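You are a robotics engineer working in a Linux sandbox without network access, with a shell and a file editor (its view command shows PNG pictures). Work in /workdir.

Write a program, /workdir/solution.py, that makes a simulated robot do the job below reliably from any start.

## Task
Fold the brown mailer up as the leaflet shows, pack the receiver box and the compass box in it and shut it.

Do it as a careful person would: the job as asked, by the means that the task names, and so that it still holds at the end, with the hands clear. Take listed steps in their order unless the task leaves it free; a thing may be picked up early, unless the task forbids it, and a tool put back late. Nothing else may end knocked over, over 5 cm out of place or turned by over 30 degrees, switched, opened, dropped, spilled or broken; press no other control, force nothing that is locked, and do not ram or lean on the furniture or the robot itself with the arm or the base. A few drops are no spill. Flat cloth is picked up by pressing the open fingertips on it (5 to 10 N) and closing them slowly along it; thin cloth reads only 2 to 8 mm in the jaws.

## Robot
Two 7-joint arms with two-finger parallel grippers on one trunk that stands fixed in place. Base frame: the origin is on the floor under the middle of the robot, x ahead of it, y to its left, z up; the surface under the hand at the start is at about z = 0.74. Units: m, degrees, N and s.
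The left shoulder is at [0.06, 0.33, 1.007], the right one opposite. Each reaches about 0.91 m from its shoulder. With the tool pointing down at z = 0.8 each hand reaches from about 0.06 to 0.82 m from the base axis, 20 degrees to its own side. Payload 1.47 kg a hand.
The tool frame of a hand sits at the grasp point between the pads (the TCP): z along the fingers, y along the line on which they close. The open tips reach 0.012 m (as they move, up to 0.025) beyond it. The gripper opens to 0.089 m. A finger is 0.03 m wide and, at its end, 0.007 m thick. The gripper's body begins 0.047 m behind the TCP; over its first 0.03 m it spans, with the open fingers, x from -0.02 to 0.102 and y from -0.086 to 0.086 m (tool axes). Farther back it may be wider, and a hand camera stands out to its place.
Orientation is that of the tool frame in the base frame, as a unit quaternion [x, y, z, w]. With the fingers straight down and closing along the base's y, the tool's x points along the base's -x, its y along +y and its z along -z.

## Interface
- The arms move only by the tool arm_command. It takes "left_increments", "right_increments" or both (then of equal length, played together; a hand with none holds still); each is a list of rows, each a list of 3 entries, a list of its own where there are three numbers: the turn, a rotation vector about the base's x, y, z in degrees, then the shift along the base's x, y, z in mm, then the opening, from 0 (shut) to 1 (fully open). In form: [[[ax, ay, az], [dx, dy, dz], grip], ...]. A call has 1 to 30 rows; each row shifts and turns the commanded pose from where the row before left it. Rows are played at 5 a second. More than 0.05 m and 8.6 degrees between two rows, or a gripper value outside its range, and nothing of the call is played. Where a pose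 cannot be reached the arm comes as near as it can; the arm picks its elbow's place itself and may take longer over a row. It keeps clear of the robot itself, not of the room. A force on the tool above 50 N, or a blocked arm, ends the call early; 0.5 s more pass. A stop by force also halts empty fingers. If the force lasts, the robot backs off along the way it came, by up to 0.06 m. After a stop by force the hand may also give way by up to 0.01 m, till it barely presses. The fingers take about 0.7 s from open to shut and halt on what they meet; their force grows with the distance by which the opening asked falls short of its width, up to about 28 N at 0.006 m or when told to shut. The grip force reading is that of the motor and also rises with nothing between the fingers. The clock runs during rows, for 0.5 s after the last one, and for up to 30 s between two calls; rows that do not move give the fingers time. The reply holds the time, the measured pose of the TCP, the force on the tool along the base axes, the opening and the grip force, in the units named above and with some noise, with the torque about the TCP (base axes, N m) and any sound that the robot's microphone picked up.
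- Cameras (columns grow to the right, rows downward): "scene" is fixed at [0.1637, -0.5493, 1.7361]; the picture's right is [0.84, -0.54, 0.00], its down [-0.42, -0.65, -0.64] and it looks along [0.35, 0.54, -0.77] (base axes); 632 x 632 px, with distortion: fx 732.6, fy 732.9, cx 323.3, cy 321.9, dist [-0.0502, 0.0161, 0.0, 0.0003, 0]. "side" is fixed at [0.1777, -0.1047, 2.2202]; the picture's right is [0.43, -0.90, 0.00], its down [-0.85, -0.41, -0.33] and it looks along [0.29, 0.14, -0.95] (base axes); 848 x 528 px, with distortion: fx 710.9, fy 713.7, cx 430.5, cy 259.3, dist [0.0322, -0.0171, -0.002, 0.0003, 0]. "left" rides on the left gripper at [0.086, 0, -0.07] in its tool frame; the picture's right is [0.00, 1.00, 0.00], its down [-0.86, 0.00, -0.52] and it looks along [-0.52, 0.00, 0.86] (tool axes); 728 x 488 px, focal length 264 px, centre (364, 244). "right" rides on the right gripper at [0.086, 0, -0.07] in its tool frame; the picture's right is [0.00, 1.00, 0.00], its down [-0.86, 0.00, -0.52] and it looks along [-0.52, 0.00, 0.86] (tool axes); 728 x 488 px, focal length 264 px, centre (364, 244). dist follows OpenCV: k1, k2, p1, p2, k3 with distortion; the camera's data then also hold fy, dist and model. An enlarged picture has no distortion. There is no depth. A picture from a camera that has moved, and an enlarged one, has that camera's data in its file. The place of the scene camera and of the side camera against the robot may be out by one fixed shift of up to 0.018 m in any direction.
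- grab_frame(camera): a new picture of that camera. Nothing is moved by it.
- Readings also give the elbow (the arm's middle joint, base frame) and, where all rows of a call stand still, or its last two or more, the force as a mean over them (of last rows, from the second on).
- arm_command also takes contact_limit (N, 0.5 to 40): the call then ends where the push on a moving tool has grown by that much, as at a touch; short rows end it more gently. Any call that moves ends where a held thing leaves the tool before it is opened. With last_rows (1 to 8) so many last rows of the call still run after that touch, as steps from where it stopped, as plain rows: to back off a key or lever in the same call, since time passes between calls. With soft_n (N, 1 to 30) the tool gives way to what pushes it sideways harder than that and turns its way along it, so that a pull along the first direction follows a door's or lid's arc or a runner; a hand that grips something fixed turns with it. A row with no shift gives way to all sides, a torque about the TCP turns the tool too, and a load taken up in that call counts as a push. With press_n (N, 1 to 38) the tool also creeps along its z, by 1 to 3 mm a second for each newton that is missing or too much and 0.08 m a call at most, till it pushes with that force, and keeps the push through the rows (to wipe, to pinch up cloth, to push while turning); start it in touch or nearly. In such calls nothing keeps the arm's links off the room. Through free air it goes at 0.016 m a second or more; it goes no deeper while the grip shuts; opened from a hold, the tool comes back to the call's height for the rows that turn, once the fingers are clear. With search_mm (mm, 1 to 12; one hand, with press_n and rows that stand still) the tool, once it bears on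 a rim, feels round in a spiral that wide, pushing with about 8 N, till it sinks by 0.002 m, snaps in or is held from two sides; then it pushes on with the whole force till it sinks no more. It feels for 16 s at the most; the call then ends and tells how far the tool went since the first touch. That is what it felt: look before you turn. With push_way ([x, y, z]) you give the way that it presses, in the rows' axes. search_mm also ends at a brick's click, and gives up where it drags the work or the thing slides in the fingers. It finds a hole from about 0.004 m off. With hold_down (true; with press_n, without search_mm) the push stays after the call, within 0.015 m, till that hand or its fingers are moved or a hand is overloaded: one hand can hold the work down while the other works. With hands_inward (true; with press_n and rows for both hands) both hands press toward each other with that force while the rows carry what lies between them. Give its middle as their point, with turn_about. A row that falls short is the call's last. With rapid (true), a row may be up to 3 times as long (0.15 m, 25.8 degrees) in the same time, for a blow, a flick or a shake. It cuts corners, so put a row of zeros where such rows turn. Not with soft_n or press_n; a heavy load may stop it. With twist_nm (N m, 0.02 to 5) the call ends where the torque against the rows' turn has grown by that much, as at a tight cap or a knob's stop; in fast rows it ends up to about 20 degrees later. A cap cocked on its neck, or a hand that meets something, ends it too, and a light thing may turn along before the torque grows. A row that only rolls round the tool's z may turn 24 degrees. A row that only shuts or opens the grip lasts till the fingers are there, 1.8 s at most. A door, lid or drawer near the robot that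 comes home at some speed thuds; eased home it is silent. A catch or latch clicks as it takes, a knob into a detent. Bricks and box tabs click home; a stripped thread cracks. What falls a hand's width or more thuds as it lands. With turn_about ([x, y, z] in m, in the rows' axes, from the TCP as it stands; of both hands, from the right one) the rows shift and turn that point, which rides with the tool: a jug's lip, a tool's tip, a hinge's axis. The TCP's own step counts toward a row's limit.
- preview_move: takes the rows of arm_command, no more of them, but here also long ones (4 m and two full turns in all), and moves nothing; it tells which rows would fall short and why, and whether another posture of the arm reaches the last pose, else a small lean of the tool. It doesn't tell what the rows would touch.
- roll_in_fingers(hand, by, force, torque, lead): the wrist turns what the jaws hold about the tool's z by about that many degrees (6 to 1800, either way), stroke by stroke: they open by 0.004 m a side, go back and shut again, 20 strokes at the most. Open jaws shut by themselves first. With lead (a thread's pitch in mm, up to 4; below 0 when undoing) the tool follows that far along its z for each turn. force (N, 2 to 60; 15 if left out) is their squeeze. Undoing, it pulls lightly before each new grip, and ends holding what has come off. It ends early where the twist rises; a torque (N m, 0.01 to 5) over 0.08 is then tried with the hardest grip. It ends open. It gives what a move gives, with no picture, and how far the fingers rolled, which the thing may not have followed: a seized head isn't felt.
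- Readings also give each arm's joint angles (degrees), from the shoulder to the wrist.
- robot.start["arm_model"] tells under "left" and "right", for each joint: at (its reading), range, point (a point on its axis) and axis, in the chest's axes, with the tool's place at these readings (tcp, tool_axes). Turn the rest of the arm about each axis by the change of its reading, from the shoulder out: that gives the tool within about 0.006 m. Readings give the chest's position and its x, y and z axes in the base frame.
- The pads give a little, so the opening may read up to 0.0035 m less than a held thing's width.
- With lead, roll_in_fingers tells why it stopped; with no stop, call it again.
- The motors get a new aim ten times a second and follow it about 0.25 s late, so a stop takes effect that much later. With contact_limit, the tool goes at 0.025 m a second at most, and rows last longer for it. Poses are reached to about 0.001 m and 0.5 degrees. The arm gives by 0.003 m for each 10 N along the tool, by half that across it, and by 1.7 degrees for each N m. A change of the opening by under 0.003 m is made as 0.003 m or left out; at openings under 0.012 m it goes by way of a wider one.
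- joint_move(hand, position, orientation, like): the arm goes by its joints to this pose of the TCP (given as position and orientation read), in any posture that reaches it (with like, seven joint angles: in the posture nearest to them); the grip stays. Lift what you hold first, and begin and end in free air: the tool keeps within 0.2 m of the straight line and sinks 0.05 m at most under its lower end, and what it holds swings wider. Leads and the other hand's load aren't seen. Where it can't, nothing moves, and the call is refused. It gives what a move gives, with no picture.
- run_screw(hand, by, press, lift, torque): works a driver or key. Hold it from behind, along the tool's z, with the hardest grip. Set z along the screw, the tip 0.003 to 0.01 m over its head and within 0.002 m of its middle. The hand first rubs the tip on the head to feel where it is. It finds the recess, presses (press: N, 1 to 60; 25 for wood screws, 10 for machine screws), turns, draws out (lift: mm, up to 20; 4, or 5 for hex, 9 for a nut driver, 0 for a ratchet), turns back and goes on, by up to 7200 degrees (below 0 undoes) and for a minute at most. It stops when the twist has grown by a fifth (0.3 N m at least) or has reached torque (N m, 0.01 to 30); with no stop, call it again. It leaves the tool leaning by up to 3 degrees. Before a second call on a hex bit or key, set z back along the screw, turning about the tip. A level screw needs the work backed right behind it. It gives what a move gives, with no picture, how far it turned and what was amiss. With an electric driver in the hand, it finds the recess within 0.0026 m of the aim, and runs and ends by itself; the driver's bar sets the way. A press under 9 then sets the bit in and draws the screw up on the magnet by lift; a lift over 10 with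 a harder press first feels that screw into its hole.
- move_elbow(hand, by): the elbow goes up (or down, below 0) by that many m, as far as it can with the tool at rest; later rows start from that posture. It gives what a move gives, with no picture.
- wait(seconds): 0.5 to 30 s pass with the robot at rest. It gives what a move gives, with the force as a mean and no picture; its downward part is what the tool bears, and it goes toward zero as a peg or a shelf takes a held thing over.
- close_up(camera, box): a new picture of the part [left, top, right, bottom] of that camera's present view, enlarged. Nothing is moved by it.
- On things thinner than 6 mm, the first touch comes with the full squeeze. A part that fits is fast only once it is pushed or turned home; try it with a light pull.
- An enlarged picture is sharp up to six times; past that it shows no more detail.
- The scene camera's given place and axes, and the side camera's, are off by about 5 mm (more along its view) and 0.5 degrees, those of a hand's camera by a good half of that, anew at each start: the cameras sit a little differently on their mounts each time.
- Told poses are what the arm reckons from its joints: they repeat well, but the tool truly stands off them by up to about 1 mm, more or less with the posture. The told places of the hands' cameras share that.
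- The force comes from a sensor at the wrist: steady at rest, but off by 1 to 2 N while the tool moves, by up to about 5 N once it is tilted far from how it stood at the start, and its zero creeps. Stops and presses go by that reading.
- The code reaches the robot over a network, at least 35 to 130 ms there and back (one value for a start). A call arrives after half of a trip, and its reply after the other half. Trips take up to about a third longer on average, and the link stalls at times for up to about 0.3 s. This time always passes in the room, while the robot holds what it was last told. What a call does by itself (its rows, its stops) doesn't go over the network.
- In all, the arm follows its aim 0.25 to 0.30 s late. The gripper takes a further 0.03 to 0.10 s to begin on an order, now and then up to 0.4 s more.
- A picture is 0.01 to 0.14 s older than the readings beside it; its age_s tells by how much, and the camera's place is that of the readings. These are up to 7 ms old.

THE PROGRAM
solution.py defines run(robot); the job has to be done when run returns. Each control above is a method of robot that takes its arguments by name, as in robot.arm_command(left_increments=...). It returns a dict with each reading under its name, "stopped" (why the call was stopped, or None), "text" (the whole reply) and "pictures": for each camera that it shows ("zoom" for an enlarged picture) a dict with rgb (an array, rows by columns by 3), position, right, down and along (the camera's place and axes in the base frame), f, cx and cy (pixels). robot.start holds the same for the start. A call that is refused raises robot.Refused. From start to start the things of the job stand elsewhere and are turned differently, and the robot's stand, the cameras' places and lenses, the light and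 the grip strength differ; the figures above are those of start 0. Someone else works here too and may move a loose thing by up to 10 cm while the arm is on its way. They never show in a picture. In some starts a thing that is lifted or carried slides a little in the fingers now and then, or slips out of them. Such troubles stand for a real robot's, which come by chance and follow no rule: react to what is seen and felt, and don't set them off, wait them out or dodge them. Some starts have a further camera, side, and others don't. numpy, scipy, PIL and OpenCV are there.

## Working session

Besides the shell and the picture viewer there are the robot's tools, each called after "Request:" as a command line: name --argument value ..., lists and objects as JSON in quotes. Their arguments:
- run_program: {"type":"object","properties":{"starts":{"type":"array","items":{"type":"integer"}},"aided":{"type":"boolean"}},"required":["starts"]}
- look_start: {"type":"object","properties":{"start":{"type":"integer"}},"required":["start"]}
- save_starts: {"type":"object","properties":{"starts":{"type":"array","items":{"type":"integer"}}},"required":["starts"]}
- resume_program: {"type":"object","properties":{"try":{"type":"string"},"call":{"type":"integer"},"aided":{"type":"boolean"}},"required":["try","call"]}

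Start 0 reads:
time: 0.0
left_position: [0.5627, 0.2324, 0.9755]
left_orientation: [0.0, 1.0, 0.001, 0.0]
left_force: [0.0, 0.0, 0.0]
left_moment: [0.0, 0.0, 0.0]
left_opening: 0.0889
left_grasp_force: 0.0
left_joint angles: [121.9, -38.1, -92.4, 103.6, -39.2, 77.9, -141.5]
left_elbow: [0.2008, 0.457, 1.2361]
right_position: [0.4516, -0.6669, 1.0518]
right_orientation: [0.0, 1.0, 0.0, 0.0]
right_force: [0.0, 0.0, 0.0]
right_moment: [0.0, 0.0, 0.0]
right_opening: 0.0889
right_grasp_force: 0.0
right_joint angles: [-12.6, 8.4, -30.7, 94.2, 4.3, 78.6, 136.2]
right_elbow: [0.14, -0.375, 1.29]
chest position: [-0.0, 0.0001, 1.007]
chest axes: [[1.0, 0.0004, 0.0], [-0.0004, 1.0, 0.0], [0.0, 0.0, 1.0]]
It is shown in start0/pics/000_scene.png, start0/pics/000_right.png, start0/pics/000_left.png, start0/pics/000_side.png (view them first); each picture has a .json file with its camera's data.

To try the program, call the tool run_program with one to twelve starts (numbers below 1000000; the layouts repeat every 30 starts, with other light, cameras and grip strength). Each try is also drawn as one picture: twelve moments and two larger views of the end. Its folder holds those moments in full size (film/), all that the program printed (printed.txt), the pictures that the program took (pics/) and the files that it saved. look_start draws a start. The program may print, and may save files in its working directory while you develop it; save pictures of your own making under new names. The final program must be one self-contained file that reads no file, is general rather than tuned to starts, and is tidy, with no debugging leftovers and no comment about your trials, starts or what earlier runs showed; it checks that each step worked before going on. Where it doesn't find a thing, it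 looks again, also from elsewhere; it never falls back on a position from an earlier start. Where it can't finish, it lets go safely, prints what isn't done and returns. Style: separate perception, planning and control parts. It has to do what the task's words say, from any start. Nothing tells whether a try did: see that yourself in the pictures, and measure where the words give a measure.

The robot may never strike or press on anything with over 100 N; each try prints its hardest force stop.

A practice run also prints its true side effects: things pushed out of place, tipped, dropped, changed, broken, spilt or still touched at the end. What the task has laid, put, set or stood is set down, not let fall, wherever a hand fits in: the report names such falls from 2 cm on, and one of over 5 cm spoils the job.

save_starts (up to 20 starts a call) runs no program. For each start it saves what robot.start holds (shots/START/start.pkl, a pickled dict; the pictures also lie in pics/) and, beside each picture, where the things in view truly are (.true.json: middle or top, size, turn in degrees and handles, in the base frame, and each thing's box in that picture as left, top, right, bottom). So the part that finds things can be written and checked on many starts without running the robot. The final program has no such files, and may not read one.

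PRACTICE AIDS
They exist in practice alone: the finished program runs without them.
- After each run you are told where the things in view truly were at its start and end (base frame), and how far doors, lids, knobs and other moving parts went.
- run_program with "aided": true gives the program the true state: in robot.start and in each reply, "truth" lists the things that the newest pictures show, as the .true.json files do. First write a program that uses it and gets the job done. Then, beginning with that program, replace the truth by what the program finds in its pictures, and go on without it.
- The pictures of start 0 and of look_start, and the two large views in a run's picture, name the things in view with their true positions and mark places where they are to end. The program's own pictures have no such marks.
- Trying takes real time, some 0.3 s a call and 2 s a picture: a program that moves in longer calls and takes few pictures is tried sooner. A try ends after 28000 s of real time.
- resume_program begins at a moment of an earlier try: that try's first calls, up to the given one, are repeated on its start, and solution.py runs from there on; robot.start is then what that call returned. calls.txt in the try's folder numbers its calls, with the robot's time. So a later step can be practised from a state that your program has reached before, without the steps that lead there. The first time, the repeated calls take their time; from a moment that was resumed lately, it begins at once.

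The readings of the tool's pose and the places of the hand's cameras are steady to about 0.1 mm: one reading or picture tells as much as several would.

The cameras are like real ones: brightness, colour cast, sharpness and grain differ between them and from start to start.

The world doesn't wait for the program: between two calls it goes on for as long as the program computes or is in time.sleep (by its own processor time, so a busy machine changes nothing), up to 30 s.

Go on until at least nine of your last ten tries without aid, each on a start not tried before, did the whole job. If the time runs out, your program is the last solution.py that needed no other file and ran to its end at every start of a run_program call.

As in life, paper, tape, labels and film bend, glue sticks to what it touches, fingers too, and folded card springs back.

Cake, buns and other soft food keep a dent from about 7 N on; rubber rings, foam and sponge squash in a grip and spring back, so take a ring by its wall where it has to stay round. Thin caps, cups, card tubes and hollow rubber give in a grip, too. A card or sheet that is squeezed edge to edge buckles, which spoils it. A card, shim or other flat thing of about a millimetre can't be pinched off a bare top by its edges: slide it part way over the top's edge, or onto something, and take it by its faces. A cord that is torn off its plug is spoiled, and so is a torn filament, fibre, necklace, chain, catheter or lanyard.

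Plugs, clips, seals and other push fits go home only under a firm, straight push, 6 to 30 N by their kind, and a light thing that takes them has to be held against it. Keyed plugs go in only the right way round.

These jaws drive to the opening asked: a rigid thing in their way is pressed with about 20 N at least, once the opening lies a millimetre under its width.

```bash
cd /workdir; ls -laR . | head -100; cat start0/pics/*.json; nproc; free -g; python3 --version
```

```text
.:
total 16
drwxr-xr-x  4 agent agent 4096 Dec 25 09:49 .
drwxr-xr-x 22 root  root  4096 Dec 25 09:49 ..
drwxr-xr-x  2 agent agent 4096 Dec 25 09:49 pics
drwxr-xr-x  3 agent agent 4096 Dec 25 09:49 start0

./pics:
total 8
drwxr-xr-x 2 agent agent 4096 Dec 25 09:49 .
drwxr-xr-x 4 agent agent 4096 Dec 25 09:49 ..

./start0:
total 12
drwxr-xr-x 3 agent agent 4096 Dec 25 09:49 .
drwxr-xr-x 4 agent agent 4096 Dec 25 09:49 ..
drwxr-xr-x 2 agent agent 4096 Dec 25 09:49 pics

./start0/pics:
total 2292
drwxr-xr-x 2 agent agent   4096 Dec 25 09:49 .
drwxr-xr-x 3 agent agent   4096 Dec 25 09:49 ..
-rw-r--r-- 1 agent agent    193 Jan  1  1970 000_left.json
-rw-r--r-- 1 agent agent 552915 Jan  1  1970 000_left.png
-rw-r--r-- 1 agent agent    195 Jan  1  1970 000_right.json
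-rw-r--r-- 1 agent agent 478120 Jan  1  1970 000_right.png
-rw-r--r-- 1 agent agent    274 Jan  1  1970 000_scene.json
-rw-r--r-- 1 agent agent 644426 Jan  1  1970 000_scene.png
-rw-r--r-- 1 agent agent    276 Jan  1  1970 000_side.json
-rw-r--r-- 1 agent agent 641704 Jan  1  1970 000_side.png
{"position": [0.4768, 0.2318, 1.045], "right": [0.0007, 1.0, 0.0016], "down": [0.8556, -0.0015, 0.5177], "along": [0.5177, 0.001, -0.8556], "f": 264.1, "cx": 364.0, "cy": 244.0, "age_s": 0.075}{"position": [0.3659, -0.6661, 1.1217], "right": [0.0002, 1.0, -0.0004], "down": [0.8557, -0.0, 0.5175], "along": [0.5175, -0.0004, -0.8557], "f": 264.1, "cx": 364.0, "cy": 244.0, "age_s": 0.093}{"position": [0.1637, -0.5493, 1.7361], "right": [0.8392, -0.5438, 0.0], "down": [-0.4182, -0.6454, -0.6391], "along": [0.3476, 0.5364, -0.7691], "f": 732.6, "cx": 323.3, "cy": 321.9, "fy": 732.9, "dist": [-0.0502, 0.0161, 0.0, 0.0003, 0], "model": "radial", "age_s": 0.086}{"position": [0.1777, -0.1047, 2.2202], "right": [0.4315, -0.9021, 0.0], "down": [-0.8529, -0.4079, -0.3259], "along": [0.294, 0.1406, -0.9454], "f": 710.9, "cx": 430.5, "cy": 259.3, "fy": 713.7, "dist": [0.0322, -0.0171, -0.002, 0.0003, 0], "model": "radial", "age_s": 0.088}2
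               total        used        free      shared  buff/cache   available
Mem:               3           0           3           0           0           3
Swap:              0           0           0
Python 3.13.15
```

View /workdir/start0/pics/000_scene.png

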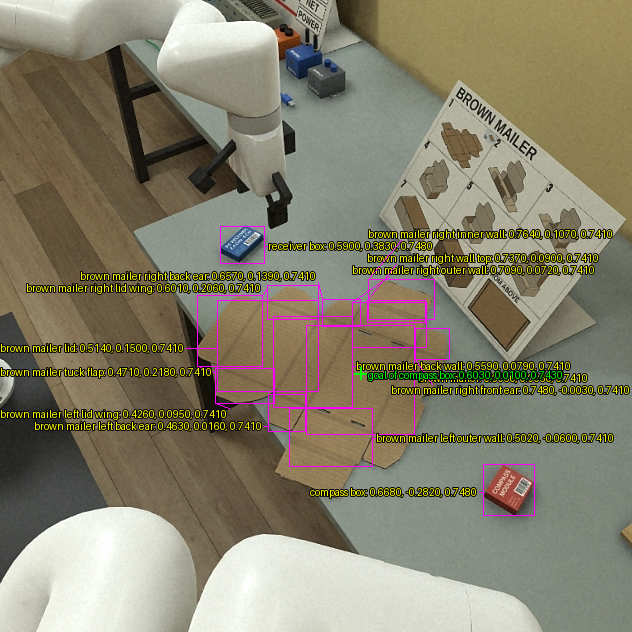

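View /workdir/start0/pics/000_side.png

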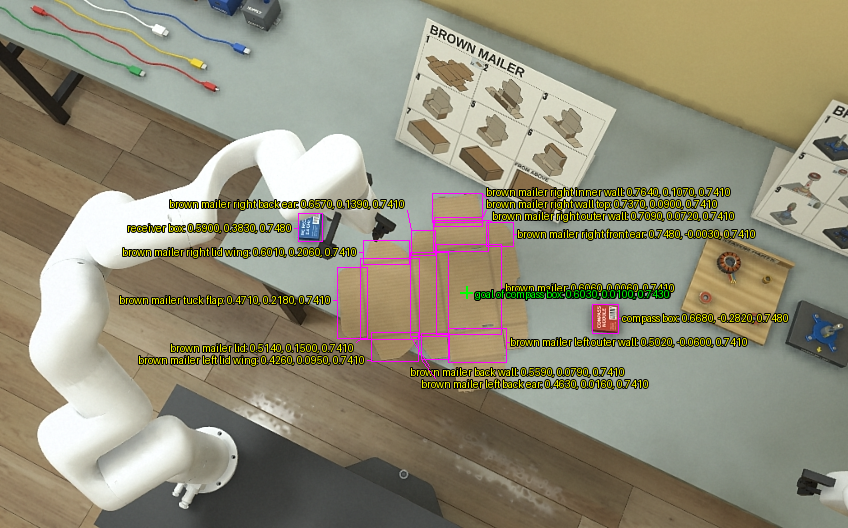

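View /workdir/start0/pics/000_left.png

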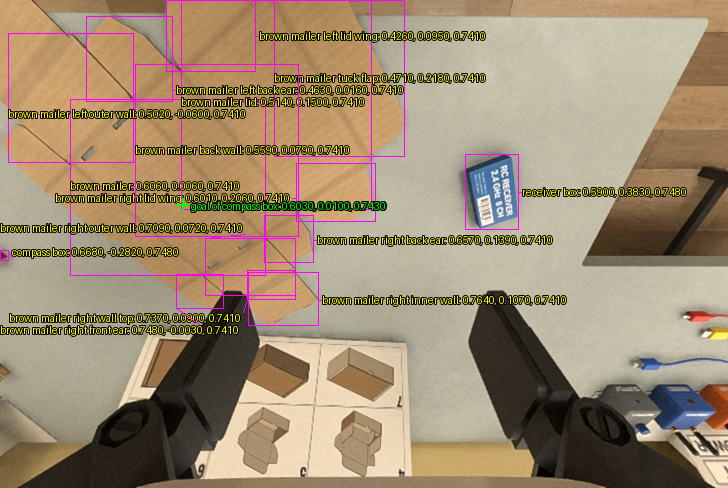

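View /workdir/start0/pics/000_right.png

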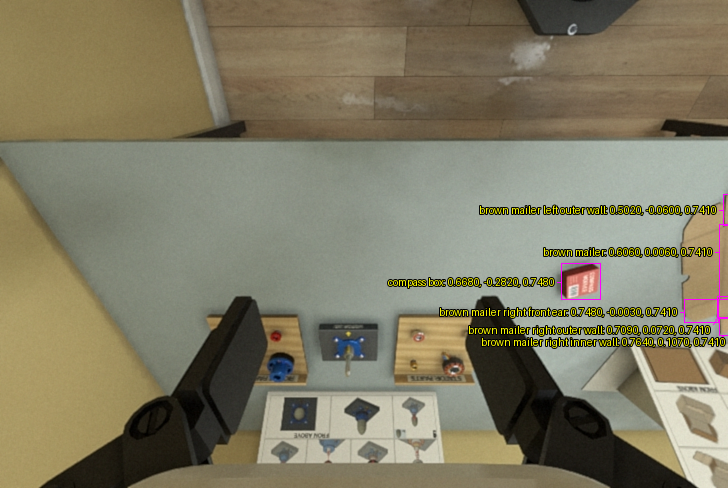

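Request:
save_starts --starts '[0,1,2,3,4,5,6,7,8,9,10,11,12,13,14,15,16,17,18,19]'

```text
shots/0: start.pkl, pics/000_scene.true.json, pics/000_right.true.json, pics/000_left.true.json, pics/000_side.true.json
shots/1: start.pkl, pics/000_scene.true.json, pics/000_right.true.json, pics/000_left.true.json, pics/000_side.true.json
shots/2: start.pkl, pics/000_scene.true.json, pics/000_right.true.json, pics/000_left.true.json, pics/000_side.true.json
shots/3: start.pkl, pics/000_scene.true.json, pics/000_right.true.json, pics/000_left.true.json, pics/000_side.true.json
shots/4: start.pkl, pics/000_scene.true.json, pics/000_right.true.json, pics/000_left.true.json, pics/000_side.true.json
shots/5: start.pkl, pics/000_scene.true.json, pics/000_right.true.json, pics/000_left.true.json, pics/000_side.true.json
shots/6: start.pkl, pics/000_scene.true.json, pics/000_right.true.json, pics/000_left.true.json, pics/000_side.true.json
shots/7: start.pkl, pics/000_scene.true.json, pics/000_right.true.json, pics/000_left.true.json, pics/000_side.true.json
shots/8: start.pkl, pics/000_scene.true.json, pics/000_right.true.json, pics/000_left.true.json, pics/000_side.true.json
shots/9: start.pkl, pics/000_scene.true.json, pics/000_right.true.json, pics/000_left.true.json, pics/000_side.true.json
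shots/10: start.pkl, pics/000_scene.true.json, pics/000_right.true.json, pics/000_left.true.json, pics/000_side.true.json
shots/11: start.pkl, pics/000_scene.true.json, pics/000_right.true.json, pics/000_left.true.json, pics/000_side.true.json
shots/12: start.pkl, pics/000_scene.true.json, pics/000_right.true.json, pics/000_left.true.json, pics/000_side.true.json
shots/13: start.pkl, pics/000_scene.true.json, pics/000_right.true.json, pics/000_left.true.json, pics/000_side.true.json
shots/14: start.pkl, pics/000_scene.true.json, pics/000_right.true.json, pics/000_left.true.json, pics/000_side.true.json
shots/15: start.pkl, pics/000_scene.true.json, pics/000_right.true.json, pics/000_left.true.json, pics/000_side.true.json
shots/16: start.pkl, pics/000_scene.true.json, pics/000_right.true.json, pics/000_left.true.json, pics/000_side.true.json
shots/17: start.pkl, pics/000_scene.true.json, pics/000_right.true.json, pics/000_left.true.json, pics/000_side.true.json
shots/18: start.pkl, pics/000_scene.true.json, pics/000_right.true.json, pics/000_left.true.json, pics/000_side.true.json
shots/19: start.pkl, pics/000_scene.true.json, pics/000_right.true.json, pics/000_left.true.json, pics/000_side.true.json
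```

Request:
save_starts --starts '[20,21,22,23,24,25,26,27,28,29]'

```text
shots/20: start.pkl, pics/000_scene.true.json, pics/000_right.true.json, pics/000_left.true.json, pics/000_side.true.json
shots/21: start.pkl, pics/000_scene.true.json, pics/000_right.true.json, pics/000_left.true.json, pics/000_side.true.json
shots/22: start.pkl, pics/000_scene.true.json, pics/000_right.true.json, pics/000_left.true.json, pics/000_side.true.json
shots/23: start.pkl, pics/000_scene.true.json, pics/000_right.true.json, pics/000_left.true.json, pics/000_side.true.json
shots/24: start.pkl, pics/000_scene.true.json, pics/000_right.true.json, pics/000_left.true.json, pics/000_side.true.json
shots/25: start.pkl, pics/000_scene.true.json, pics/000_right.true.json, pics/000_left.true.json, pics/000_side.true.json
shots/26: start.pkl, pics/000_scene.true.json, pics/000_right.true.json, pics/000_left.true.json, pics/000_side.true.json
shots/27: start.pkl, pics/000_scene.true.json, pics/000_right.true.json, pics/000_left.true.json, pics/000_side.true.json
shots/28: start.pkl, pics/000_scene.true.json, pics/000_right.true.json, pics/000_left.true.json, pics/000_side.true.json
shots/29: start.pkl, pics/000_scene.true.json, pics/000_right.true.json, pics/000_left.true.json, pics/000_side.true.json
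```

```bash
cd /workdir; ls -R shots/0 shots/1; cat shots/0/pics/000_side.true.json; python3 -c "
import pickle
d=pickle.load(open('shots/0/start.pkl','rb'))
for k,v in d.items():
    if k=='pictures':
        for c,p in v.items(): print(c,{a:(b.shape if a=='rgb' else b) for a,b in p.items()})
    else: print(k,':',v)
"
```

```text
shots/0:
pics
start.pkl

shots/0/pics:
000_left.json
000_left.png
000_left.true.json
000_right.json
000_right.png
000_right.true.json
000_scene.json
000_scene.png
000_scene.true.json
000_side.json
000_side.png
000_side.true.json

shots/1:
pics
start.pkl

shots/1/pics:
000_left.json
000_left.png
000_left.true.json
000_right.json
000_right.png
000_right.true.json
000_scene.json
000_scene.png
000_scene.true.json
000_side.json
000_side.png
000_side.true.json
{"time_s": 0.0, "things": [{"name": "brown mailer", "centre": [0.606, 0.006, 0.741], "size": [0.186, 0.113, 0.003], "yaw": 33.0, "tilt": 0, "foot_top_z": [0.74, 0.743], "box": [436, 244, 501, 334]}, {"name": "receiver box", "centre": [0.59, 0.383, 0.748], "size": [0.075, 0.045, 0.016], "yaw": 22.0, "tilt": 0, "foot_top_z": [0.74, 0.756], "box": [298, 213, 322, 241]}, {"name": "brown mailer inside", "top": [0.603, 0.01, 0.743], "size": [0.142, 0.086], "yaw": 33.0}, {"name": "compass box", "centre": [0.668, -0.282, 0.748], "size": [0.056, 0.052, 0.017], "yaw": 21.0, "tilt": 0, "foot_top_z": [0.74, 0.757], "box": [592, 304, 618, 333]}, {"name": "brown mailer right lid wing", "centre": [0.601, 0.206, 0.741], "handles": [[0.612, 0.227, 0.741]], "moves": "turns", "axis": [0.54, -0.84, 0.0], "pivot": [0.584, 0.193, 0.741], "now": 0.0, "shut_open": [90.0, 0.0], "box": [363, 240, 409, 264]}, {"name": "brown mailer tuck flap", "centre": [0.471, 0.218, 0.741], "handles": [[0.461, 0.233, 0.741]], "moves":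 "turns", "axis": [0.84, 0.54, 0.0], "pivot": [0.485, 0.196, 0.741], "now": -0.0, "shut_open": [90.0, 0.0], "box": [337, 267, 367, 338]}, {"name": "brown mailer lid", "centre": [0.514, 0.15, 0.741], "moves": "turns", "axis": [0.84, 0.54, 0.0], "pivot": [0.543, 0.104, 0.741], "now": -0.0, "shut_open": [90.0, 0.0], "box": [360, 258, 419, 339]}, {"name": "brown mailer right back ear", "centre": [0.657, 0.139, 0.741], "handles": [[0.675, 0.147, 0.741]], "moves": "turns", "axis": [0.54, -0.84, 0.0], "pivot": [0.635, 0.128, 0.741], "now": 0.0, "shut_open": [90.0, 0.0], "box": [411, 230, 435, 255]}, {"name": "brown mailer back wall", "centre": [0.559, 0.079, 0.741], "moves": "turns", "axis": [0.84, 0.54, 0.0], "pivot": [0.575, 0.054, 0.741], "now": -0.0, "shut_open": [90.0, 0.0], "box": [410, 252, 448, 336]}, {"name": "brown mailer left lid wing", "centre": [0.426, 0.095, 0.741], "handles": [[0.403, 0.094, 0.741]], "moves": "turns", "axis": [-0.54, 0.84, 0.0], "pivot": [0.446, 0.105, 0.741], "now": 0.0, "shut_open": [90.0, 0.0], "box": [371, 332, 418, 361]}, {"name": "brown mailer right outer wall", "centre": [0.709, 0.072, 0.741], "moves": "turns", "axis": [0.54, -0.84, 0.0], "pivot": [0.684, 0.056, 0.741], "now": -0.0, "shut_open": [90.0, 0.0], "box": [433, 220, 488, 251]}, {"name": "brown mailer right wall top", "centre": [0.737, 0.09, 0.741], "moves": "turns", "axis": [0.54, -0.84, 0.0], "pivot": [0.734, 0.088, 0.741], "now": 0.0, "shut_open": [90.0, 0.0], "box": [434, 217, 482, 226]}, {"name": "brown mailer right inner wall", "centre": [0.764, 0.107, 0.741], "handles": [[0.782, 0.119, 0.741]], "moves": "turns", "axis": [0.54, -0.84, 0.0], "pivot": [0.74, 0.092, 0.741], "now": 0.0, "shut_open": [90.0, 0.0], "box": [432, 193, 482, 222]}, {"name": "brown mailer left back ear",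 "centre": [0.463, 0.016, 0.741], "handles": [[0.449, 0.002, 0.741]], "moves": "turns", "axis": [-0.54, 0.84, 0.0], "pivot": [0.483, 0.031, 0.741], "now": 0.0, "shut_open": [90.0, 0.0], "box": [421, 333, 449, 359]}, {"name": "brown mailer left outer wall", "centre": [0.502, -0.06, 0.741], "moves": "turns", "axis": [-0.54, 0.84, 0.0], "pivot": [0.527, -0.044, 0.741], "now": -0.0, "shut_open": [90.0, 0.0], "box": [448, 328, 506, 362]}, {"name": "brown mailer right front ear", "centre": [0.748, -0.003, 0.741], "handles": [[0.762, 0.01, 0.741]], "moves": "turns", "axis": [0.54, -0.84, 0.0], "pivot": [0.728, -0.019, 0.741], "now": -0.0, "shut_open": [90.0, 0.0], "box": [486, 222, 513, 246]}]}stopped : None
text : time: 0.0
left_position: [0.5627, 0.2324, 0.9755]
left_orientation: [0.0, 1.0, 0.001, 0.0]
left_force: [0.0, 0.0, 0.0]
left_moment: [0.0, 0.0, 0.0]
left_opening: 0.0889
left_grasp_force: 0.0
left_joint angles: [121.9, -38.1, -92.4, 103.6, -39.2, 77.9, -141.5]
left_elbow: [0.2008, 0.457, 1.2361]
right_position: [0.4516, -0.6669, 1.0518]
right_orientation: [0.0, 1.0, 0.0, 0.0]
right_force: [0.0, 0.0, 0.0]
right_moment: [0.0, 0.0, 0.0]
right_opening: 0.0889
right_grasp_force: 0.0
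right_joint angles: [-12.6, 8.4, -30.7, 94.2, 4.3, 78.6, 136.2]
right_elbow: [0.14, -0.375, 1.29]
chest position: [-0.0, 0.0001, 1.007]
chest axes: [[1.0, 0.0004, 0.0], [-0.0004, 1.0, 0.0], [0.0, 0.0, 1.0]]
time : 0.0
left_position : [0.5627, 0.2324, 0.9755]
left_orientation : [0.0, 1.0, 0.001, 0.0]
left_force : [0.0, 0.0, 0.0]
left_moment : [0.0, 0.0, 0.0]
left_opening : 0.0889
left_grasp_force : 0.0
left_joint angles : [121.9, -38.1, -92.4, 103.6, -39.2, 77.9, -141.5]
left_elbow : [0.2008, 0.457, 1.2361]
right_position : [0.4516, -0.6669, 1.0518]
right_orientation : [0.0, 1.0, 0.0, 0.0]
right_force : [0.0, 0.0, 0.0]
right_moment : [0.0, 0.0, 0.0]
right_opening : 0.0889
right_grasp_force : 0.0
right_joint angles : [-12.6, 8.4, -30.7, 94.2, 4.3, 78.6, 136.2]
right_elbow : [0.14, -0.375, 1.29]
chest position : [-0.0, 0.0001, 1.007]
chest axes : [[1.0, 0.0004, 0.0], [-0.0004, 1.0, 0.0], [0.0, 0.0, 1.0]]
scene {'position': array([ 0.1637, -0.5493,  1.7361]), 'right': array([ 0.8392, -0.5438,  0.    ]), 'down': array([-0.4182, -0.6454, -0.6391]), 'along': array([ 0.3476,  0.5364, -0.7691]), 'f': 732.6, 'cx': 323.3, 'cy': 321.9, 'fy': 732.9, 'dist': array([-0.0502,  0.0161,  0.    ,  0.0003,  0.    ]), 'model': 'radial', 'age_s': 0.086, 'rgb': (632, 632, 3)}
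right {'position': array([ 0.3659, -0.6661,  1.1217]), 'right': array([ 2.e-04,  1.e+00, -4.e-04]), 'down': array([ 0.8557, -0.    ,  0.5175]), 'along': array([ 5.175e-01, -4.000e-04, -8.557e-01]), 'f': 264.1, 'cx': 364.0, 'cy': 244.0, 'age_s': 0.093, 'rgb': (488, 728, 3)}
left {'position': array([0.4768, 0.2318, 1.045 ]), 'right': array([7.0e-04, 1.0e+00, 1.6e-03]), 'down': array([ 0.8556, -0.0015,  0.5177]), 'along': array([ 0.5177,  0.001 , -0.8556]), 'f': 264.1, 'cx': 364.0, 'cy': 244.0, 'age_s': 0.075, 'rgb': (488, 728, 3)}
side {'position': array([ 0.1777, -0.1047,  2.2202]), 'right': array([ 0.4315, -0.9021,  0.    ]), 'down': array([-0.8529, -0.4079, -0.3259]), 'along': array([ 0.294 ,  0.1406, -0.9454]), 'f': 710.9, 'cx': 430.5, 'cy': 259.3, 'fy': 713.7, 'dist': array([ 0.0322, -0.0171, -0.002 ,  0.0003,  0.    ]), 'model': 'radial', 'age_s': 0.088, 'rgb': (528, 848, 3)}
arm_model : {'left': {'at': [121.9, -38.14, -92.43, 103.64, -39.24, 77.85, -141.5], 'range': [[-175.0, 175.0], [-116.0, 118.0], [-175.0, 175.0], [-3.0, 181.0], [-175.0, 175.0], [-95.0, 178.0], [-175.0, 175.0]], 'point': [[0.06, 0.33, 0.0], [0.06, 0.33, 0.0], [0.1556, 0.4836, 0.2304], [0.2011, 0.4574, 0.2291], [0.5033, 0.2791, 0.2156], [0.5033, 0.2791, 0.2156], [0.5628, 0.2319, 0.1185]], 'axis': [[0.0, 0.0, -1.0], [0.849, -0.5284, 0.0], [-0.3263, -0.5244, -0.7865], [0.3792, 0.6895, -0.6171], [-0.7644, 0.6092, 0.2109], [0.6235, 0.7818, 0.0017], [-0.0007, -0.0016, 1.0]], 'slides': [False, False, False, False, False, False, False], 'tcp': [0.5629, 0.2321, -0.0313], 'tool_axes': [[-1.0, 0.0012, -0.0007], [0.0012, 1.0, 0.0016], [0.0007, 0.0016, -1.0]]}, 'right': {'at': [-12.57, 8.37, -30.71, 94.21, 4.35, 78.58, 136.18], 'range': [[-175.0, 175.0], [-116.0, 118.0], [-175.0, 175.0], [-3.0, 181.0], [-175.0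, 175.0], [-95.0, 178.0], [-175.0, 175.0]], 'point': [[0.06, -0.33, 0.0], [0.06, -0.33, 0.0], [0.1016, -0.3393, 0.2899], [0.1394, -0.3752, 0.2833], [0.3965, -0.6142, 0.2915], [0.3965, -0.6142, 0.2915], [0.4513, -0.6669, 0.1945]], 'axis': [[0.0, 0.0, 1.0], [0.2176, 0.976, 0.0], [0.142, -0.0317, 0.9894], [0.6802, 0.7292, -0.0743], [0.7067, -0.6794, -0.1974], [0.693, 0.7209, 0.0], [0.0004, -0.0004, -1.0]], 'slides': [False, False, False, False, False, False, False], 'tcp': [0.4514, -0.6669, 0.0447], 'tool_axes': [[-1.0, 0.0008, -0.0004], [0.0008, 1.0, -0.0004], [0.0004, -0.0004, -1.0]]}}
```

```bash
cd /workdir; cat > util_truth.py <<'E'
import json,glob,pickle
def truth(s):
    T={}
    for f in glob.glob(f'/workdir/shots/{s}/pics/*.true.json'):
        for t in json.load(open(f))['things']: T[t['name']]=t
    return T
def start(s): return pickle.load(open(f'/workdir/shots/{s}/start.pkl','rb'))
E
python3 -c "
from util_truth import *
import numpy as np
for s in range(30):
    T=truth(s); d=start(s)
    m=T['brown mailer']
    print(s,m['centre'],m['size'],m['yaw'],'|',[ (n,t['centre'],t['size'],t['yaw']) for n,t in T.items() if 'mailer' not in n], list(d['pictures']), d['chest position'])
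"
python3 -c "
from util_truth import *
import numpy as np
for s in range(30):
    d=start(s)
    print(s,d['left_position'],d['right_position'],d['left_joint angles'],d['right_joint angles'],d['pictures']['scene']['position'],d['pictures']['scene']['rgb'].shape,d['pictures']['left']['rgb'].shape,d['pictures']['left']['f'])
"

```

```text
0 [0.606, 0.006, 0.741] [0.186, 0.113, 0.003] 33.0 | [('receiver box', [0.59, 0.383, 0.748], [0.075, 0.045, 0.016], 22.0), ('compass box', [0.668, -0.282, 0.748], [0.056, 0.052, 0.017], 21.0)] ['scene', 'right', 'left', 'side'] [-0.0, 0.0001, 1.007]
1 [0.615, 0.079, 0.741] [0.186, 0.113, 0.003] 36.0 | [('receiver box', [0.707, 0.41, 0.748], [0.075, 0.045, 0.016], 155.0), ('compass box', [0.685, -0.269, 0.748], [0.056, 0.052, 0.017], 154.0)] ['scene', 'right', 'left', 'side'] [0.0001, 0.0001, 1.007]
2 [0.466, 0.052, 0.741] [0.186, 0.113, 0.003] -82.0 | [('receiver box', [0.56, 0.307, 0.748], [0.075, 0.045, 0.016], -95.0), ('compass box', [0.498, -0.348, 0.748], [0.056, 0.052, 0.017], -112.0)] ['scene', 'right', 'left', 'side'] [-0.0001, 0.0001, 1.0069]
3 [0.595, 0.07, 0.741] [0.186, 0.113, 0.003] 0.0 | [('receiver box', [0.636, 0.391, 0.748], [0.075, 0.045, 0.016], -109.0), ('compass box', [0.596, -0.22, 0.748], [0.056, 0.052, 0.017], 111.0)] ['scene', 'right', 'left', 'side'] [-0.0001, -0.0, 1.0071]
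4 [0.495, 0.07, 0.741] [0.186, 0.113, 0.003] 0.0 | [('receiver box', [0.524, 0.414, 0.748], [0.075, 0.045, 0.016], -170.0), ('compass box', [0.507, -0.2, 0.748], [0.056, 0.052, 0.017], 0.0)] ['scene', 'right', 'left', 'side'] [0.0, 0.0001, 1.007]
5 [0.442, 0.07, 0.741] [0.186, 0.113, 0.003] -89.0 | [('receiver box', [0.543, 0.367, 0.748], [0.075, 0.045, 0.016], -84.0), ('compass box', [0.54, -0.197, 0.748], [0.056, 0.052, 0.017], -132.0)] ['scene', 'right', 'left', 'side'] [0.0001, 0.0001, 1.007]
6 [0.591, 0.005, 0.741] [0.186, 0.113, 0.003] -18.0 | [('receiver box', [0.593, 0.323, 0.748], [0.075, 0.045, 0.016], 38.0), ('compass box', [0.647, -0.309, 0.748], [0.056, 0.052, 0.017], 20.0)] ['scene', 'right', 'left', 'side'] [0.0001, -0.0, 1.0071]
7 [0.607, 0.014, 0.741] [0.186, 0.113, 0.003] 37.0 | [('receiver box', [0.599, 0.399, 0.748], [0.075, 0.045, 0.016], -52.0), ('compass box', [0.611, -0.216, 0.748], [0.056, 0.052, 0.017], 125.0)] ['scene', 'right', 'left', 'side'] [0.0, 0.0002, 1.007]
8 [0.611, 0.083, 0.741] [0.186, 0.113, 0.003] 1.0 | [('receiver box', [0.669, 0.42, 0.748], [0.075, 0.045, 0.016], -138.0), ('compass box', [0.643, -0.175, 0.748], [0.056, 0.052, 0.017], 21.0), ('ball bearing', [0.795, -0.455, 0.763], [0.025, 0.025, 0.008], -90.0), ('motor jig', [0.83, -0.7, 0.783], [0.12, 0.1, 0.085], -90.0)] ['scene', 'right', 'left', 'side'] [0.0001, -0.0, 1.0071]
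9 [0.562, -0.048, 0.741] [0.186, 0.113, 0.003] 21.0 | [('receiver box', [0.587, 0.32, 0.748], [0.075, 0.045, 0.016], -157.0), ('compass box', [0.606, -0.241, 0.748], [0.056, 0.052, 0.017], -11.0)] ['scene', 'right', 'left', 'side'] [-0.0, 0.0001, 1.0071]
10 [0.451, -0.001, 0.741] [0.186, 0.113, 0.003] -102.0 | [('receiver box', [0.549, 0.267, 0.748], [0.075, 0.045, 0.016], 141.0), ('compass box', [0.529, -0.313, 0.748], [0.056, 0.052, 0.017], 0.0)] ['scene', 'right', 'left', 'side'] [0.0, 0.0001, 1.0071]
11 [0.607, 0.004, 0.741] [0.186, 0.113, 0.003] -120.0 | [('receiver box', [0.67, 0.267, 0.748], [0.075, 0.045, 0.016], -33.0), ('compass box', [0.592, -0.245, 0.748], [0.056, 0.052, 0.017], -69.0)] ['scene', 'right', 'left', 'side'] [0.0002, -0.0002, 1.0071]
12 [0.577, -0.115, 0.741] [0.186, 0.113, 0.003] 31.0 | [('receiver box', [0.643, 0.324, 0.748], [0.075, 0.045, 0.016], -11.0), ('compass box', [0.6, -0.392, 0.748], [0.056, 0.052, 0.017], 44.0)] ['scene', 'right', 'left', 'side'] [-0.0, -0.0, 1.0068]
13 [0.511, 0.091, 0.741] [0.186, 0.113, 0.003] -18.0 | [('receiver box', [0.49, 0.423, 0.748], [0.075, 0.045, 0.016], 50.0), ('compass box', [0.567, -0.186, 0.748], [0.056, 0.052, 0.017], -139.0)] ['scene', 'right', 'left', 'side'] [0.0, 0.0, 1.0071]
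14 [0.543, 0.124, 0.741] [0.186, 0.113, 0.003] -56.0 | [('receiver box', [0.531, 0.391, 0.748], [0.075, 0.045, 0.016], -152.0), ('compass box', [0.55, -0.223, 0.748], [0.056, 0.052, 0.017], -30.0)] ['scene', 'right', 'left', 'side'] [-0.0001, -0.0001, 1.0071]
15 [0.496, 0.076, 0.741] [0.186, 0.113, 0.003] -115.0 | [('receiver box', [0.486, 0.338, 0.748], [0.075, 0.045, 0.016], 47.0), ('compass box', [0.558, -0.251, 0.748], [0.056, 0.052, 0.017], -44.0)] ['scene', 'right', 'left', 'side'] [-0.0001, 0.0002, 1.007]
16 [0.535, -0.164, 0.741] [0.186, 0.113, 0.003] -19.0 | [('receiver box', [0.546, 0.268, 0.748], [0.075, 0.045, 0.016], -92.0), ('compass box', [0.552, -0.41, 0.748], [0.056, 0.052, 0.017], -15.0)] ['scene', 'right', 'left', 'side'] [-0.0001, -0.0001, 1.007]
17 [0.591, -0.026, 0.741] [0.186, 0.113, 0.003] -13.0 | [('receiver box', [0.598, 0.345, 0.748], [0.075, 0.045, 0.016], 108.0), ('compass box', [0.675, -0.291, 0.748], [0.056, 0.052, 0.017], -55.0)] ['scene', 'right', 'left', 'side'] [-0.0, 0.0, 1.007]
18 [0.55, -0.076, 0.741] [0.186, 0.113, 0.003] -9.0 | [('receiver box', [0.556, 0.267, 0.748], [0.075, 0.045, 0.016], -15.0), ('compass box', [0.592, -0.363, 0.748], [0.056, 0.052, 0.017], -57.0)] ['scene', 'right', 'left', 'side'] [-0.0001, -0.0, 1.0068]
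19 [0.545, 0.12, 0.741] [0.186, 0.113, 0.003] 0.0 | [('receiver box', [0.574, 0.463, 0.748], [0.075, 0.045, 0.016], -81.0), ('compass box', [0.615, -0.21, 0.748], [0.056, 0.052, 0.017], 70.0)] ['scene', 'right', 'left', 'side'] [-0.0001, -0.0, 1.0071]
20 [0.528, -0.028, 0.741] [0.186, 0.113, 0.003] 13.0 | [('receiver box', [0.564, 0.258, 0.748], [0.075, 0.045, 0.016], 123.0), ('compass box', [0.499, -0.367, 0.748], [0.056, 0.052, 0.017], 51.0)] ['scene', 'right', 'left', 'side'] [0.0001, 0.0001, 1.007]
21 [0.512, 0.037, 0.741] [0.186, 0.113, 0.003] -112.0 | [('receiver box', [0.61, 0.419, 0.748], [0.075, 0.045, 0.016], -161.0), ('compass box', [0.61, -0.237, 0.748], [0.056, 0.052, 0.017], 1.0)] ['scene', 'right', 'left', 'side'] [0.0001, 0.0, 1.0071]
22 [0.592, -0.025, 0.741] [0.186, 0.113, 0.003] 18.0 | [('receiver box', [0.608, 0.302, 0.748], [0.075, 0.045, 0.016], 55.0), ('compass box', [0.549, -0.319, 0.748], [0.056, 0.052, 0.017], 12.0)] ['scene', 'right', 'left', 'side'] [-0.0, 0.0, 1.0069]
23 [0.581, -0.112, 0.741] [0.186, 0.113, 0.003] -16.0 | [('receiver box', [0.606, 0.23, 0.748], [0.075, 0.045, 0.016], -83.0), ('compass box', [0.655, -0.371, 0.748], [0.056, 0.052, 0.017], -64.0), ('red plug', [0.792, 0.61, 0.746], [0.013, 0.013, 0.048], -180.0)] ['scene', 'right', 'left', 'side'] [0.0, -0.0001, 1.0069]
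24 [0.497, -0.132, 0.741] [0.186, 0.113, 0.003] 29.0 | [('receiver box', [0.531, 0.217, 0.748], [0.075, 0.045, 0.016], -127.0), ('compass box', [0.487, -0.403, 0.748], [0.056, 0.052, 0.017], -155.0)] ['scene', 'right', 'left', 'side'] [0.0, 0.0, 1.007]
25 [0.517, -0.04, 0.741] [0.186, 0.113, 0.003] 27.0 | [('receiver box', [0.511, 0.303, 0.748], [0.075, 0.045, 0.016], -8.0), ('compass box', [0.513, -0.332, 0.748], [0.056, 0.052, 0.017], 53.0)] ['scene', 'right', 'left', 'side'] [-0.0001, -0.0, 1.0071]
26 [0.522, 0.103, 0.741] [0.186, 0.113, 0.003] -87.0 | [('receiver box', [0.565, 0.381, 0.748], [0.075, 0.045, 0.016], -115.0), ('compass box', [0.6, -0.261, 0.748], [0.056, 0.052, 0.017], -117.0)] ['scene', 'right', 'left', 'side'] [0.0, 0.0001, 1.0071]
27 [0.614, 0.005, 0.741] [0.186, 0.113, 0.003] -11.0 | [('receiver box', [0.657, 0.327, 0.748], [0.075, 0.045, 0.016], 69.0), ('compass box', [0.593, -0.186, 0.748], [0.056, 0.052, 0.017], 122.0)] ['scene', 'right', 'left', 'side'] [0.0002, -0.0, 1.0071]
28 [0.548, -0.045, 0.741] [0.186, 0.113, 0.003] -112.0 | [('receiver box', [0.64, 0.268, 0.748], [0.075, 0.045, 0.016], -14.0), ('compass box', [0.669, -0.378, 0.748], [0.056, 0.052, 0.017], -64.0)] ['scene', 'right', 'left', 'side'] [0.0001, -0.0001, 1.0068]
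29 [0.52, -0.09, 0.741] [0.186, 0.113, 0.003] -15.0 | [('receiver box', [0.498, 0.261, 0.748], [0.075, 0.045, 0.016], -165.0), ('compass box', [0.533, -0.368, 0.748], [0.056, 0.052, 0.017], -151.0)] ['scene', 'right', 'left', 'side'] [0.0, 0.0001, 1.0071]
0 [0.5627, 0.2324, 0.9755] [0.4516, -0.6669, 1.0518] [121.9, -38.1, -92.4, 103.6, -39.2, 77.9, -141.5] [-12.6, 8.4, -30.7, 94.2, 4.3, 78.6, 136.2] [ 0.1637 -0.5493  1.7361] (632, 632, 3) (488, 728, 3) 264.1
1 [0.3191, 0.6354, 1.0216] [0.4753, -0.6351, 1.0116] [-57.6, -15.1, 7.0, 123.4, 1.9, 71.6, 128.6] [-6.1, 8.6, -32.6, 100.6, 5.0, 72.1, 140.1] [ 0.2028 -0.6342  1.7664] (632, 632, 3) (488, 728, 3) 264.1
2 [0.5603, 0.3171, 0.9944] [0.4348, -0.1576, 1.0295] [110.5, -48.5, -82.2, 102.9, -47.9, 87.1, -144.7] [83.1, -21.5, -50.2, 119.6, -16.9, 75.2, -140.7] [ 1.0108 -0.7828  1.6764] (632, 632, 3) (488, 728, 3) 264.1
3 [0.4787, 0.3099, 1.0284] [0.4335, -0.1618, 1.0173] [73.8, -26.4, -59.5, 118.0, -23.2, 77.2, -157.3] [82.9, -22.2, -50.8, 121.8, -17.8, 73.5, -140.5] [ 0.4681 -0.6247  1.3374] (632, 632, 3) (488, 728, 3) 264.1
4 [0.4116, 0.2117, 1.0825] [0.455, -0.0833, 1.0255] [66.5, -27.6, -36.9, 118.1, -16.2, 84.8, -145.6] [26.5, -2.5, 5.3, 110.0, 0.2, 72.5, -148.3] [ 0.2102 -0.4828  1.4245] (632, 632, 3) (488, 728, 3) 264.1
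5 [0.3842, 0.2579, 1.0795] [0.4379, -0.1504, 1.035] [63.6, -37.7, -35.7, 124.1, -20.9, 88.2, -145.3] [83.2, -19.6, -50.1, 117.7, -15.4, 75.7, -141.3] [0.1857 0.8299 1.7406] (632, 632, 3) (488, 728, 3) 264.1
6 [0.4531, 0.2346, 1.0784] [0.4916, -0.2463, 0.9945] [65.0, -20.7, -42.5, 113.2, -14.0, 82.6, -153.6] [76.6, -14.5, -60.5, 119.4, -13.6, 68.4, -158.1] [0.4749 0.6761 1.4609] (632, 632, 3) (488, 728, 3) 264.1
7 [0.4564, 0.2135, 1.0375] [0.423, -0.1878, 1.0735] [72.4, -20.3, -48.2, 118.3, -15.4, 76.1, -150.1] [82.1, -28.6, -47.3, 116.3, -20.8, 84.4, -139.4] [0.5155 0.7604 1.4516] (632, 632, 3) (488, 728, 3) 264.1
8 [0.4113, 0.2753, 1.0823] [0.4889, -0.6187, 1.0072] [57.6, -31.4, -36.2, 120.4, -18.0, 86.1, -152.9] [-4.6, 8.9, -31.6, 101.0, 4.9, 71.4, 142.5] [0.4935 0.6858 1.5459] (632, 632, 3) (488, 728, 3) 264.1
9 [0.4141, 0.2072, 1.0214] [0.4251, -0.1827, 1.056] [37.9, -20.9, -16.2, 128.0, -6.0, 72.3, -155.4] [83.0, -28.1, -48.7, 118.5, -21.0, 81.5, -139.0] [ 0.3085 -0.6014  1.3367] (632, 632, 3) (488, 728, 3) 264.1
10 [0.4396, 0.1433, 1.0189] [0.4014, -0.2299, 1.064] [40.1, -10.8, -12.8, 119.6, -2.5, 70.9, -151.7] [76.7, -37.4, -43.9, 122.9, -25.0, 86.3, -139.0] [0.1797 0.5939 1.3689] (632, 632, 3) (488, 728, 3) 264.1
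11 [0.4192, 0.1958, 1.0599] [0.4111, -0.2118, 1.0675] [38.4, -19.3, -15.0, 120.4, -5.0, 78.3, -154.8] [79.0, -33.7, -45.3, 120.3, -23.3, 85.3, -139.0] [0.4648 0.4913 1.5594] (632, 632, 3) (488, 728, 3) 264.1
12 [0.375, 0.1134, 1.078] [0.3133, -0.6405, 0.9879] [60.6, -20.3, -21.4, 117.5, -7.4, 81.6, -138.5] [-24.1, -15.4, -24.4, 128.0, -6.9, 66.3, 135.0] [0.2352 0.6663 1.3859] (632, 632, 3) (488, 728, 3) 264.1
13 [0.3995, 0.2336, 1.0797] [0.4498, -0.1105, 1.003] [36.0, -25.5, -15.6, 122.0, -6.7, 82.7, -157.4] [29.0, -5.4, 0.4, 117.0, 0.0, 68.5, -150.6] [0.5298 0.6692 1.5307] (632, 632, 3) (488, 728, 3) 264.1
14 [0.3859, 0.2561, 1.0593] [0.3882, -0.0516, 1.0615] [74.9, -44.0, -42.8, 126.6, -28.2, 88.8, -138.0] [36.2, -9.5, 3.8, 111.7, 0.6, 77.9, -140.2] [0.4239 0.7462 1.5029] (632, 632, 3) (488, 728, 3) 264.1
15 [0.4598, 0.2451, 1.0521] [0.5693, -0.1776, 0.9777] [70.0, -22.4, -48.5, 116.7, -17.0, 79.0, -153.0] [-47.5, 43.8, 87.1, 98.2, -44.3, 82.0, -133.9] [0.0321 0.8677 1.5976] (632, 632, 3) (488, 728, 3) 264.1
16 [0.4572, 0.0729, 1.0231] [0.3902, -0.2495, 1.0602] [27.7, -1.0, 5.2, 108.9, 0.1, 72.2, -147.1] [74.2, -41.6, -42.5, 125.8, -26.8, 87.7, -139.0] [ 0.5644 -0.8332  1.4356] (632, 632, 3) (488, 728, 3) 264.1
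17 [0.4371, 0.1522, 1.0629] [0.3514, -0.6051, 1.0486] [40.2, -12.5, -13.3, 114.0, -2.9, 78.2, -152.2] [-52.8, -15.5, 8.2, 119.3, 2.3, 75.9, 134.6] [0.189  1.3058 1.9224] (632, 632, 3) (488, 728, 3) 264.1
18 [0.4301, 0.1708, 1.0341] [0.4959, -0.3438, 0.9913] [39.4, -15.2, -14.2, 121.1, -3.9, 73.6, -153.3] [80.6, -29.2, -70.6, 119.3, -28.7, 73.4, -158.6] [0.0171 0.7863 1.5583] (632, 632, 3) (488, 728, 3) 264.1
19 [0.4111, 0.341, 1.0351] [0.4592, -0.0579, 1.0374] [-59.8, -38.0, 43.8, 128.4, 25.7, 81.8, 153.5] [30.5, 0.7, 3.8, 104.5, 0.0, 74.8, -145.7] [0.3523 0.7371 1.4722] (632, 632, 3) (488, 728, 3) 264.1
20 [0.4346, 0.1591, 1.0397] [0.3966, -0.2387, 1.0829] [39.9, -13.4, -13.7, 118.6, -3.3, 74.5, -152.5] [76.6, -39.1, -42.6, 120.8, -25.3, 90.0, -138.9] [ 0.6228 -0.5357  1.6158] (632, 632, 3) (488, 728, 3) 264.1
21 [0.4607, 0.2708, 1.0275] [0.4346, -0.1583, 1.016] [82.6, -33.7, -59.1, 120.0, -28.9, 80.3, -146.2] [83.1, -21.4, -50.9, 121.6, -17.2, 73.1, -140.7] [0.5103 0.7487 1.4863] (632, 632, 3) (488, 728, 3) 264.1
22 [0.4779, 0.2387, 1.0062] [0.4333, -0.1625, 1.0309] [90.3, -28.6, -66.0, 119.2, -27.0, 75.1, -145.2] [82.9, -22.5, -50.1, 119.9, -17.7, 75.8, -140.4] [ 0.2596 -0.5971  1.4267] (632, 632, 3) (488, 728, 3) 264.1
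23 [0.4878, 0.6188, 1.0219] [0.4316, -0.3147, 1.0512] [-6.4, 8.4, -29.8, 98.9, 4.3, 73.8, 142.9] [-64.1, -37.5, 49.5, 122.3, 27.7, 84.9, 156.1] [0.5312 0.7044 1.6752] (632, 632, 3) (488, 728, 3) 264.1
24 [0.3884, 0.049, 1.0829] [0.4201, -0.3381, 1.0822] [40.4, -9.0, 0.1, 107.7, 0.0, 81.3, -139.4] [82.8, -53.2, -50.9, 117.0, -39.2, 100.3, -141.8] [0.1387 0.7976 1.6229] (632, 632, 3) (488, 728, 3) 264.1
25 [0.4447, 0.1276, 1.0196] [0.3928, -0.2435, 1.0608] [50.7, -8.9, -21.5, 117.2, -3.4, 71.1, -149.4] [74.9, -40.4, -42.8, 125.1, -26.2, 87.2, -139.0] [0.7891 0.5052 1.5165] (632, 632, 3) (488, 728, 3) 264.1
26 [0.3843, 0.2573, 1.0826] [0.4441, -0.1317, 0.9801] [72.8, -42.0, -40.4, 123.0, -25.6, 91.3, -140.1] [43.6, -7.9, -15.5, 123.1, -2.3, 64.5, -150.7] [0.2877 0.5418 1.5433] (632, 632, 3) (488, 728, 3) 264.1
27 [0.3983, 0.2366, 1.0651] [0.4409, -0.1406, 1.0079] [35.9, -26.2, -16.1, 124.7, -7.2, 80.5, -157.4] [83.3, -16.4, -51.3, 120.3, -13.5, 70.7, -142.2] [0.1704 0.5731 1.4183] (632, 632, 3) (488, 728, 3) 264.1
28 [0.5594, 0.2423, 0.9763] [0.3296, -0.6267, 1.0342] [119.4, -34.1, -93.6, 105.2, -35.3, 75.4, -144.7] [-56.1, -15.3, 7.4, 121.5, 2.1, 73.6, 130.4] [-0.1684 -0.9522  2.2548] (632, 632, 3) (488, 728, 3) 264.1
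29 [0.3803, 0.0938, 1.0814] [0.4131, -0.3069, 1.0659] [42.5, -15.7, -5.2, 114.3, -1.4, 81.4, -142.3] [60.3, -35.8, -41.5, 123.2, -22.9, 85.6, -153.6] [0.3317 0.6521 1.3194] (632, 632, 3) (488, 728, 3) 264.1
```

```bash
cd /workdir; python3 -c "
from util_truth import *
from PIL import Image
import numpy as np
for k in range(3):
    W=Image.new('RGB',(632*3,632*2))
    for i in range(6):
        im=Image.fromarray(start(k*6+i)['pictures']['scene']['rgb']).resize((632,632))
        W.paste(im,(632*(i%3),632*(i//3)))
    W.save(f'pics/scenes{k}.png')
"

```

```text
(no output)
```

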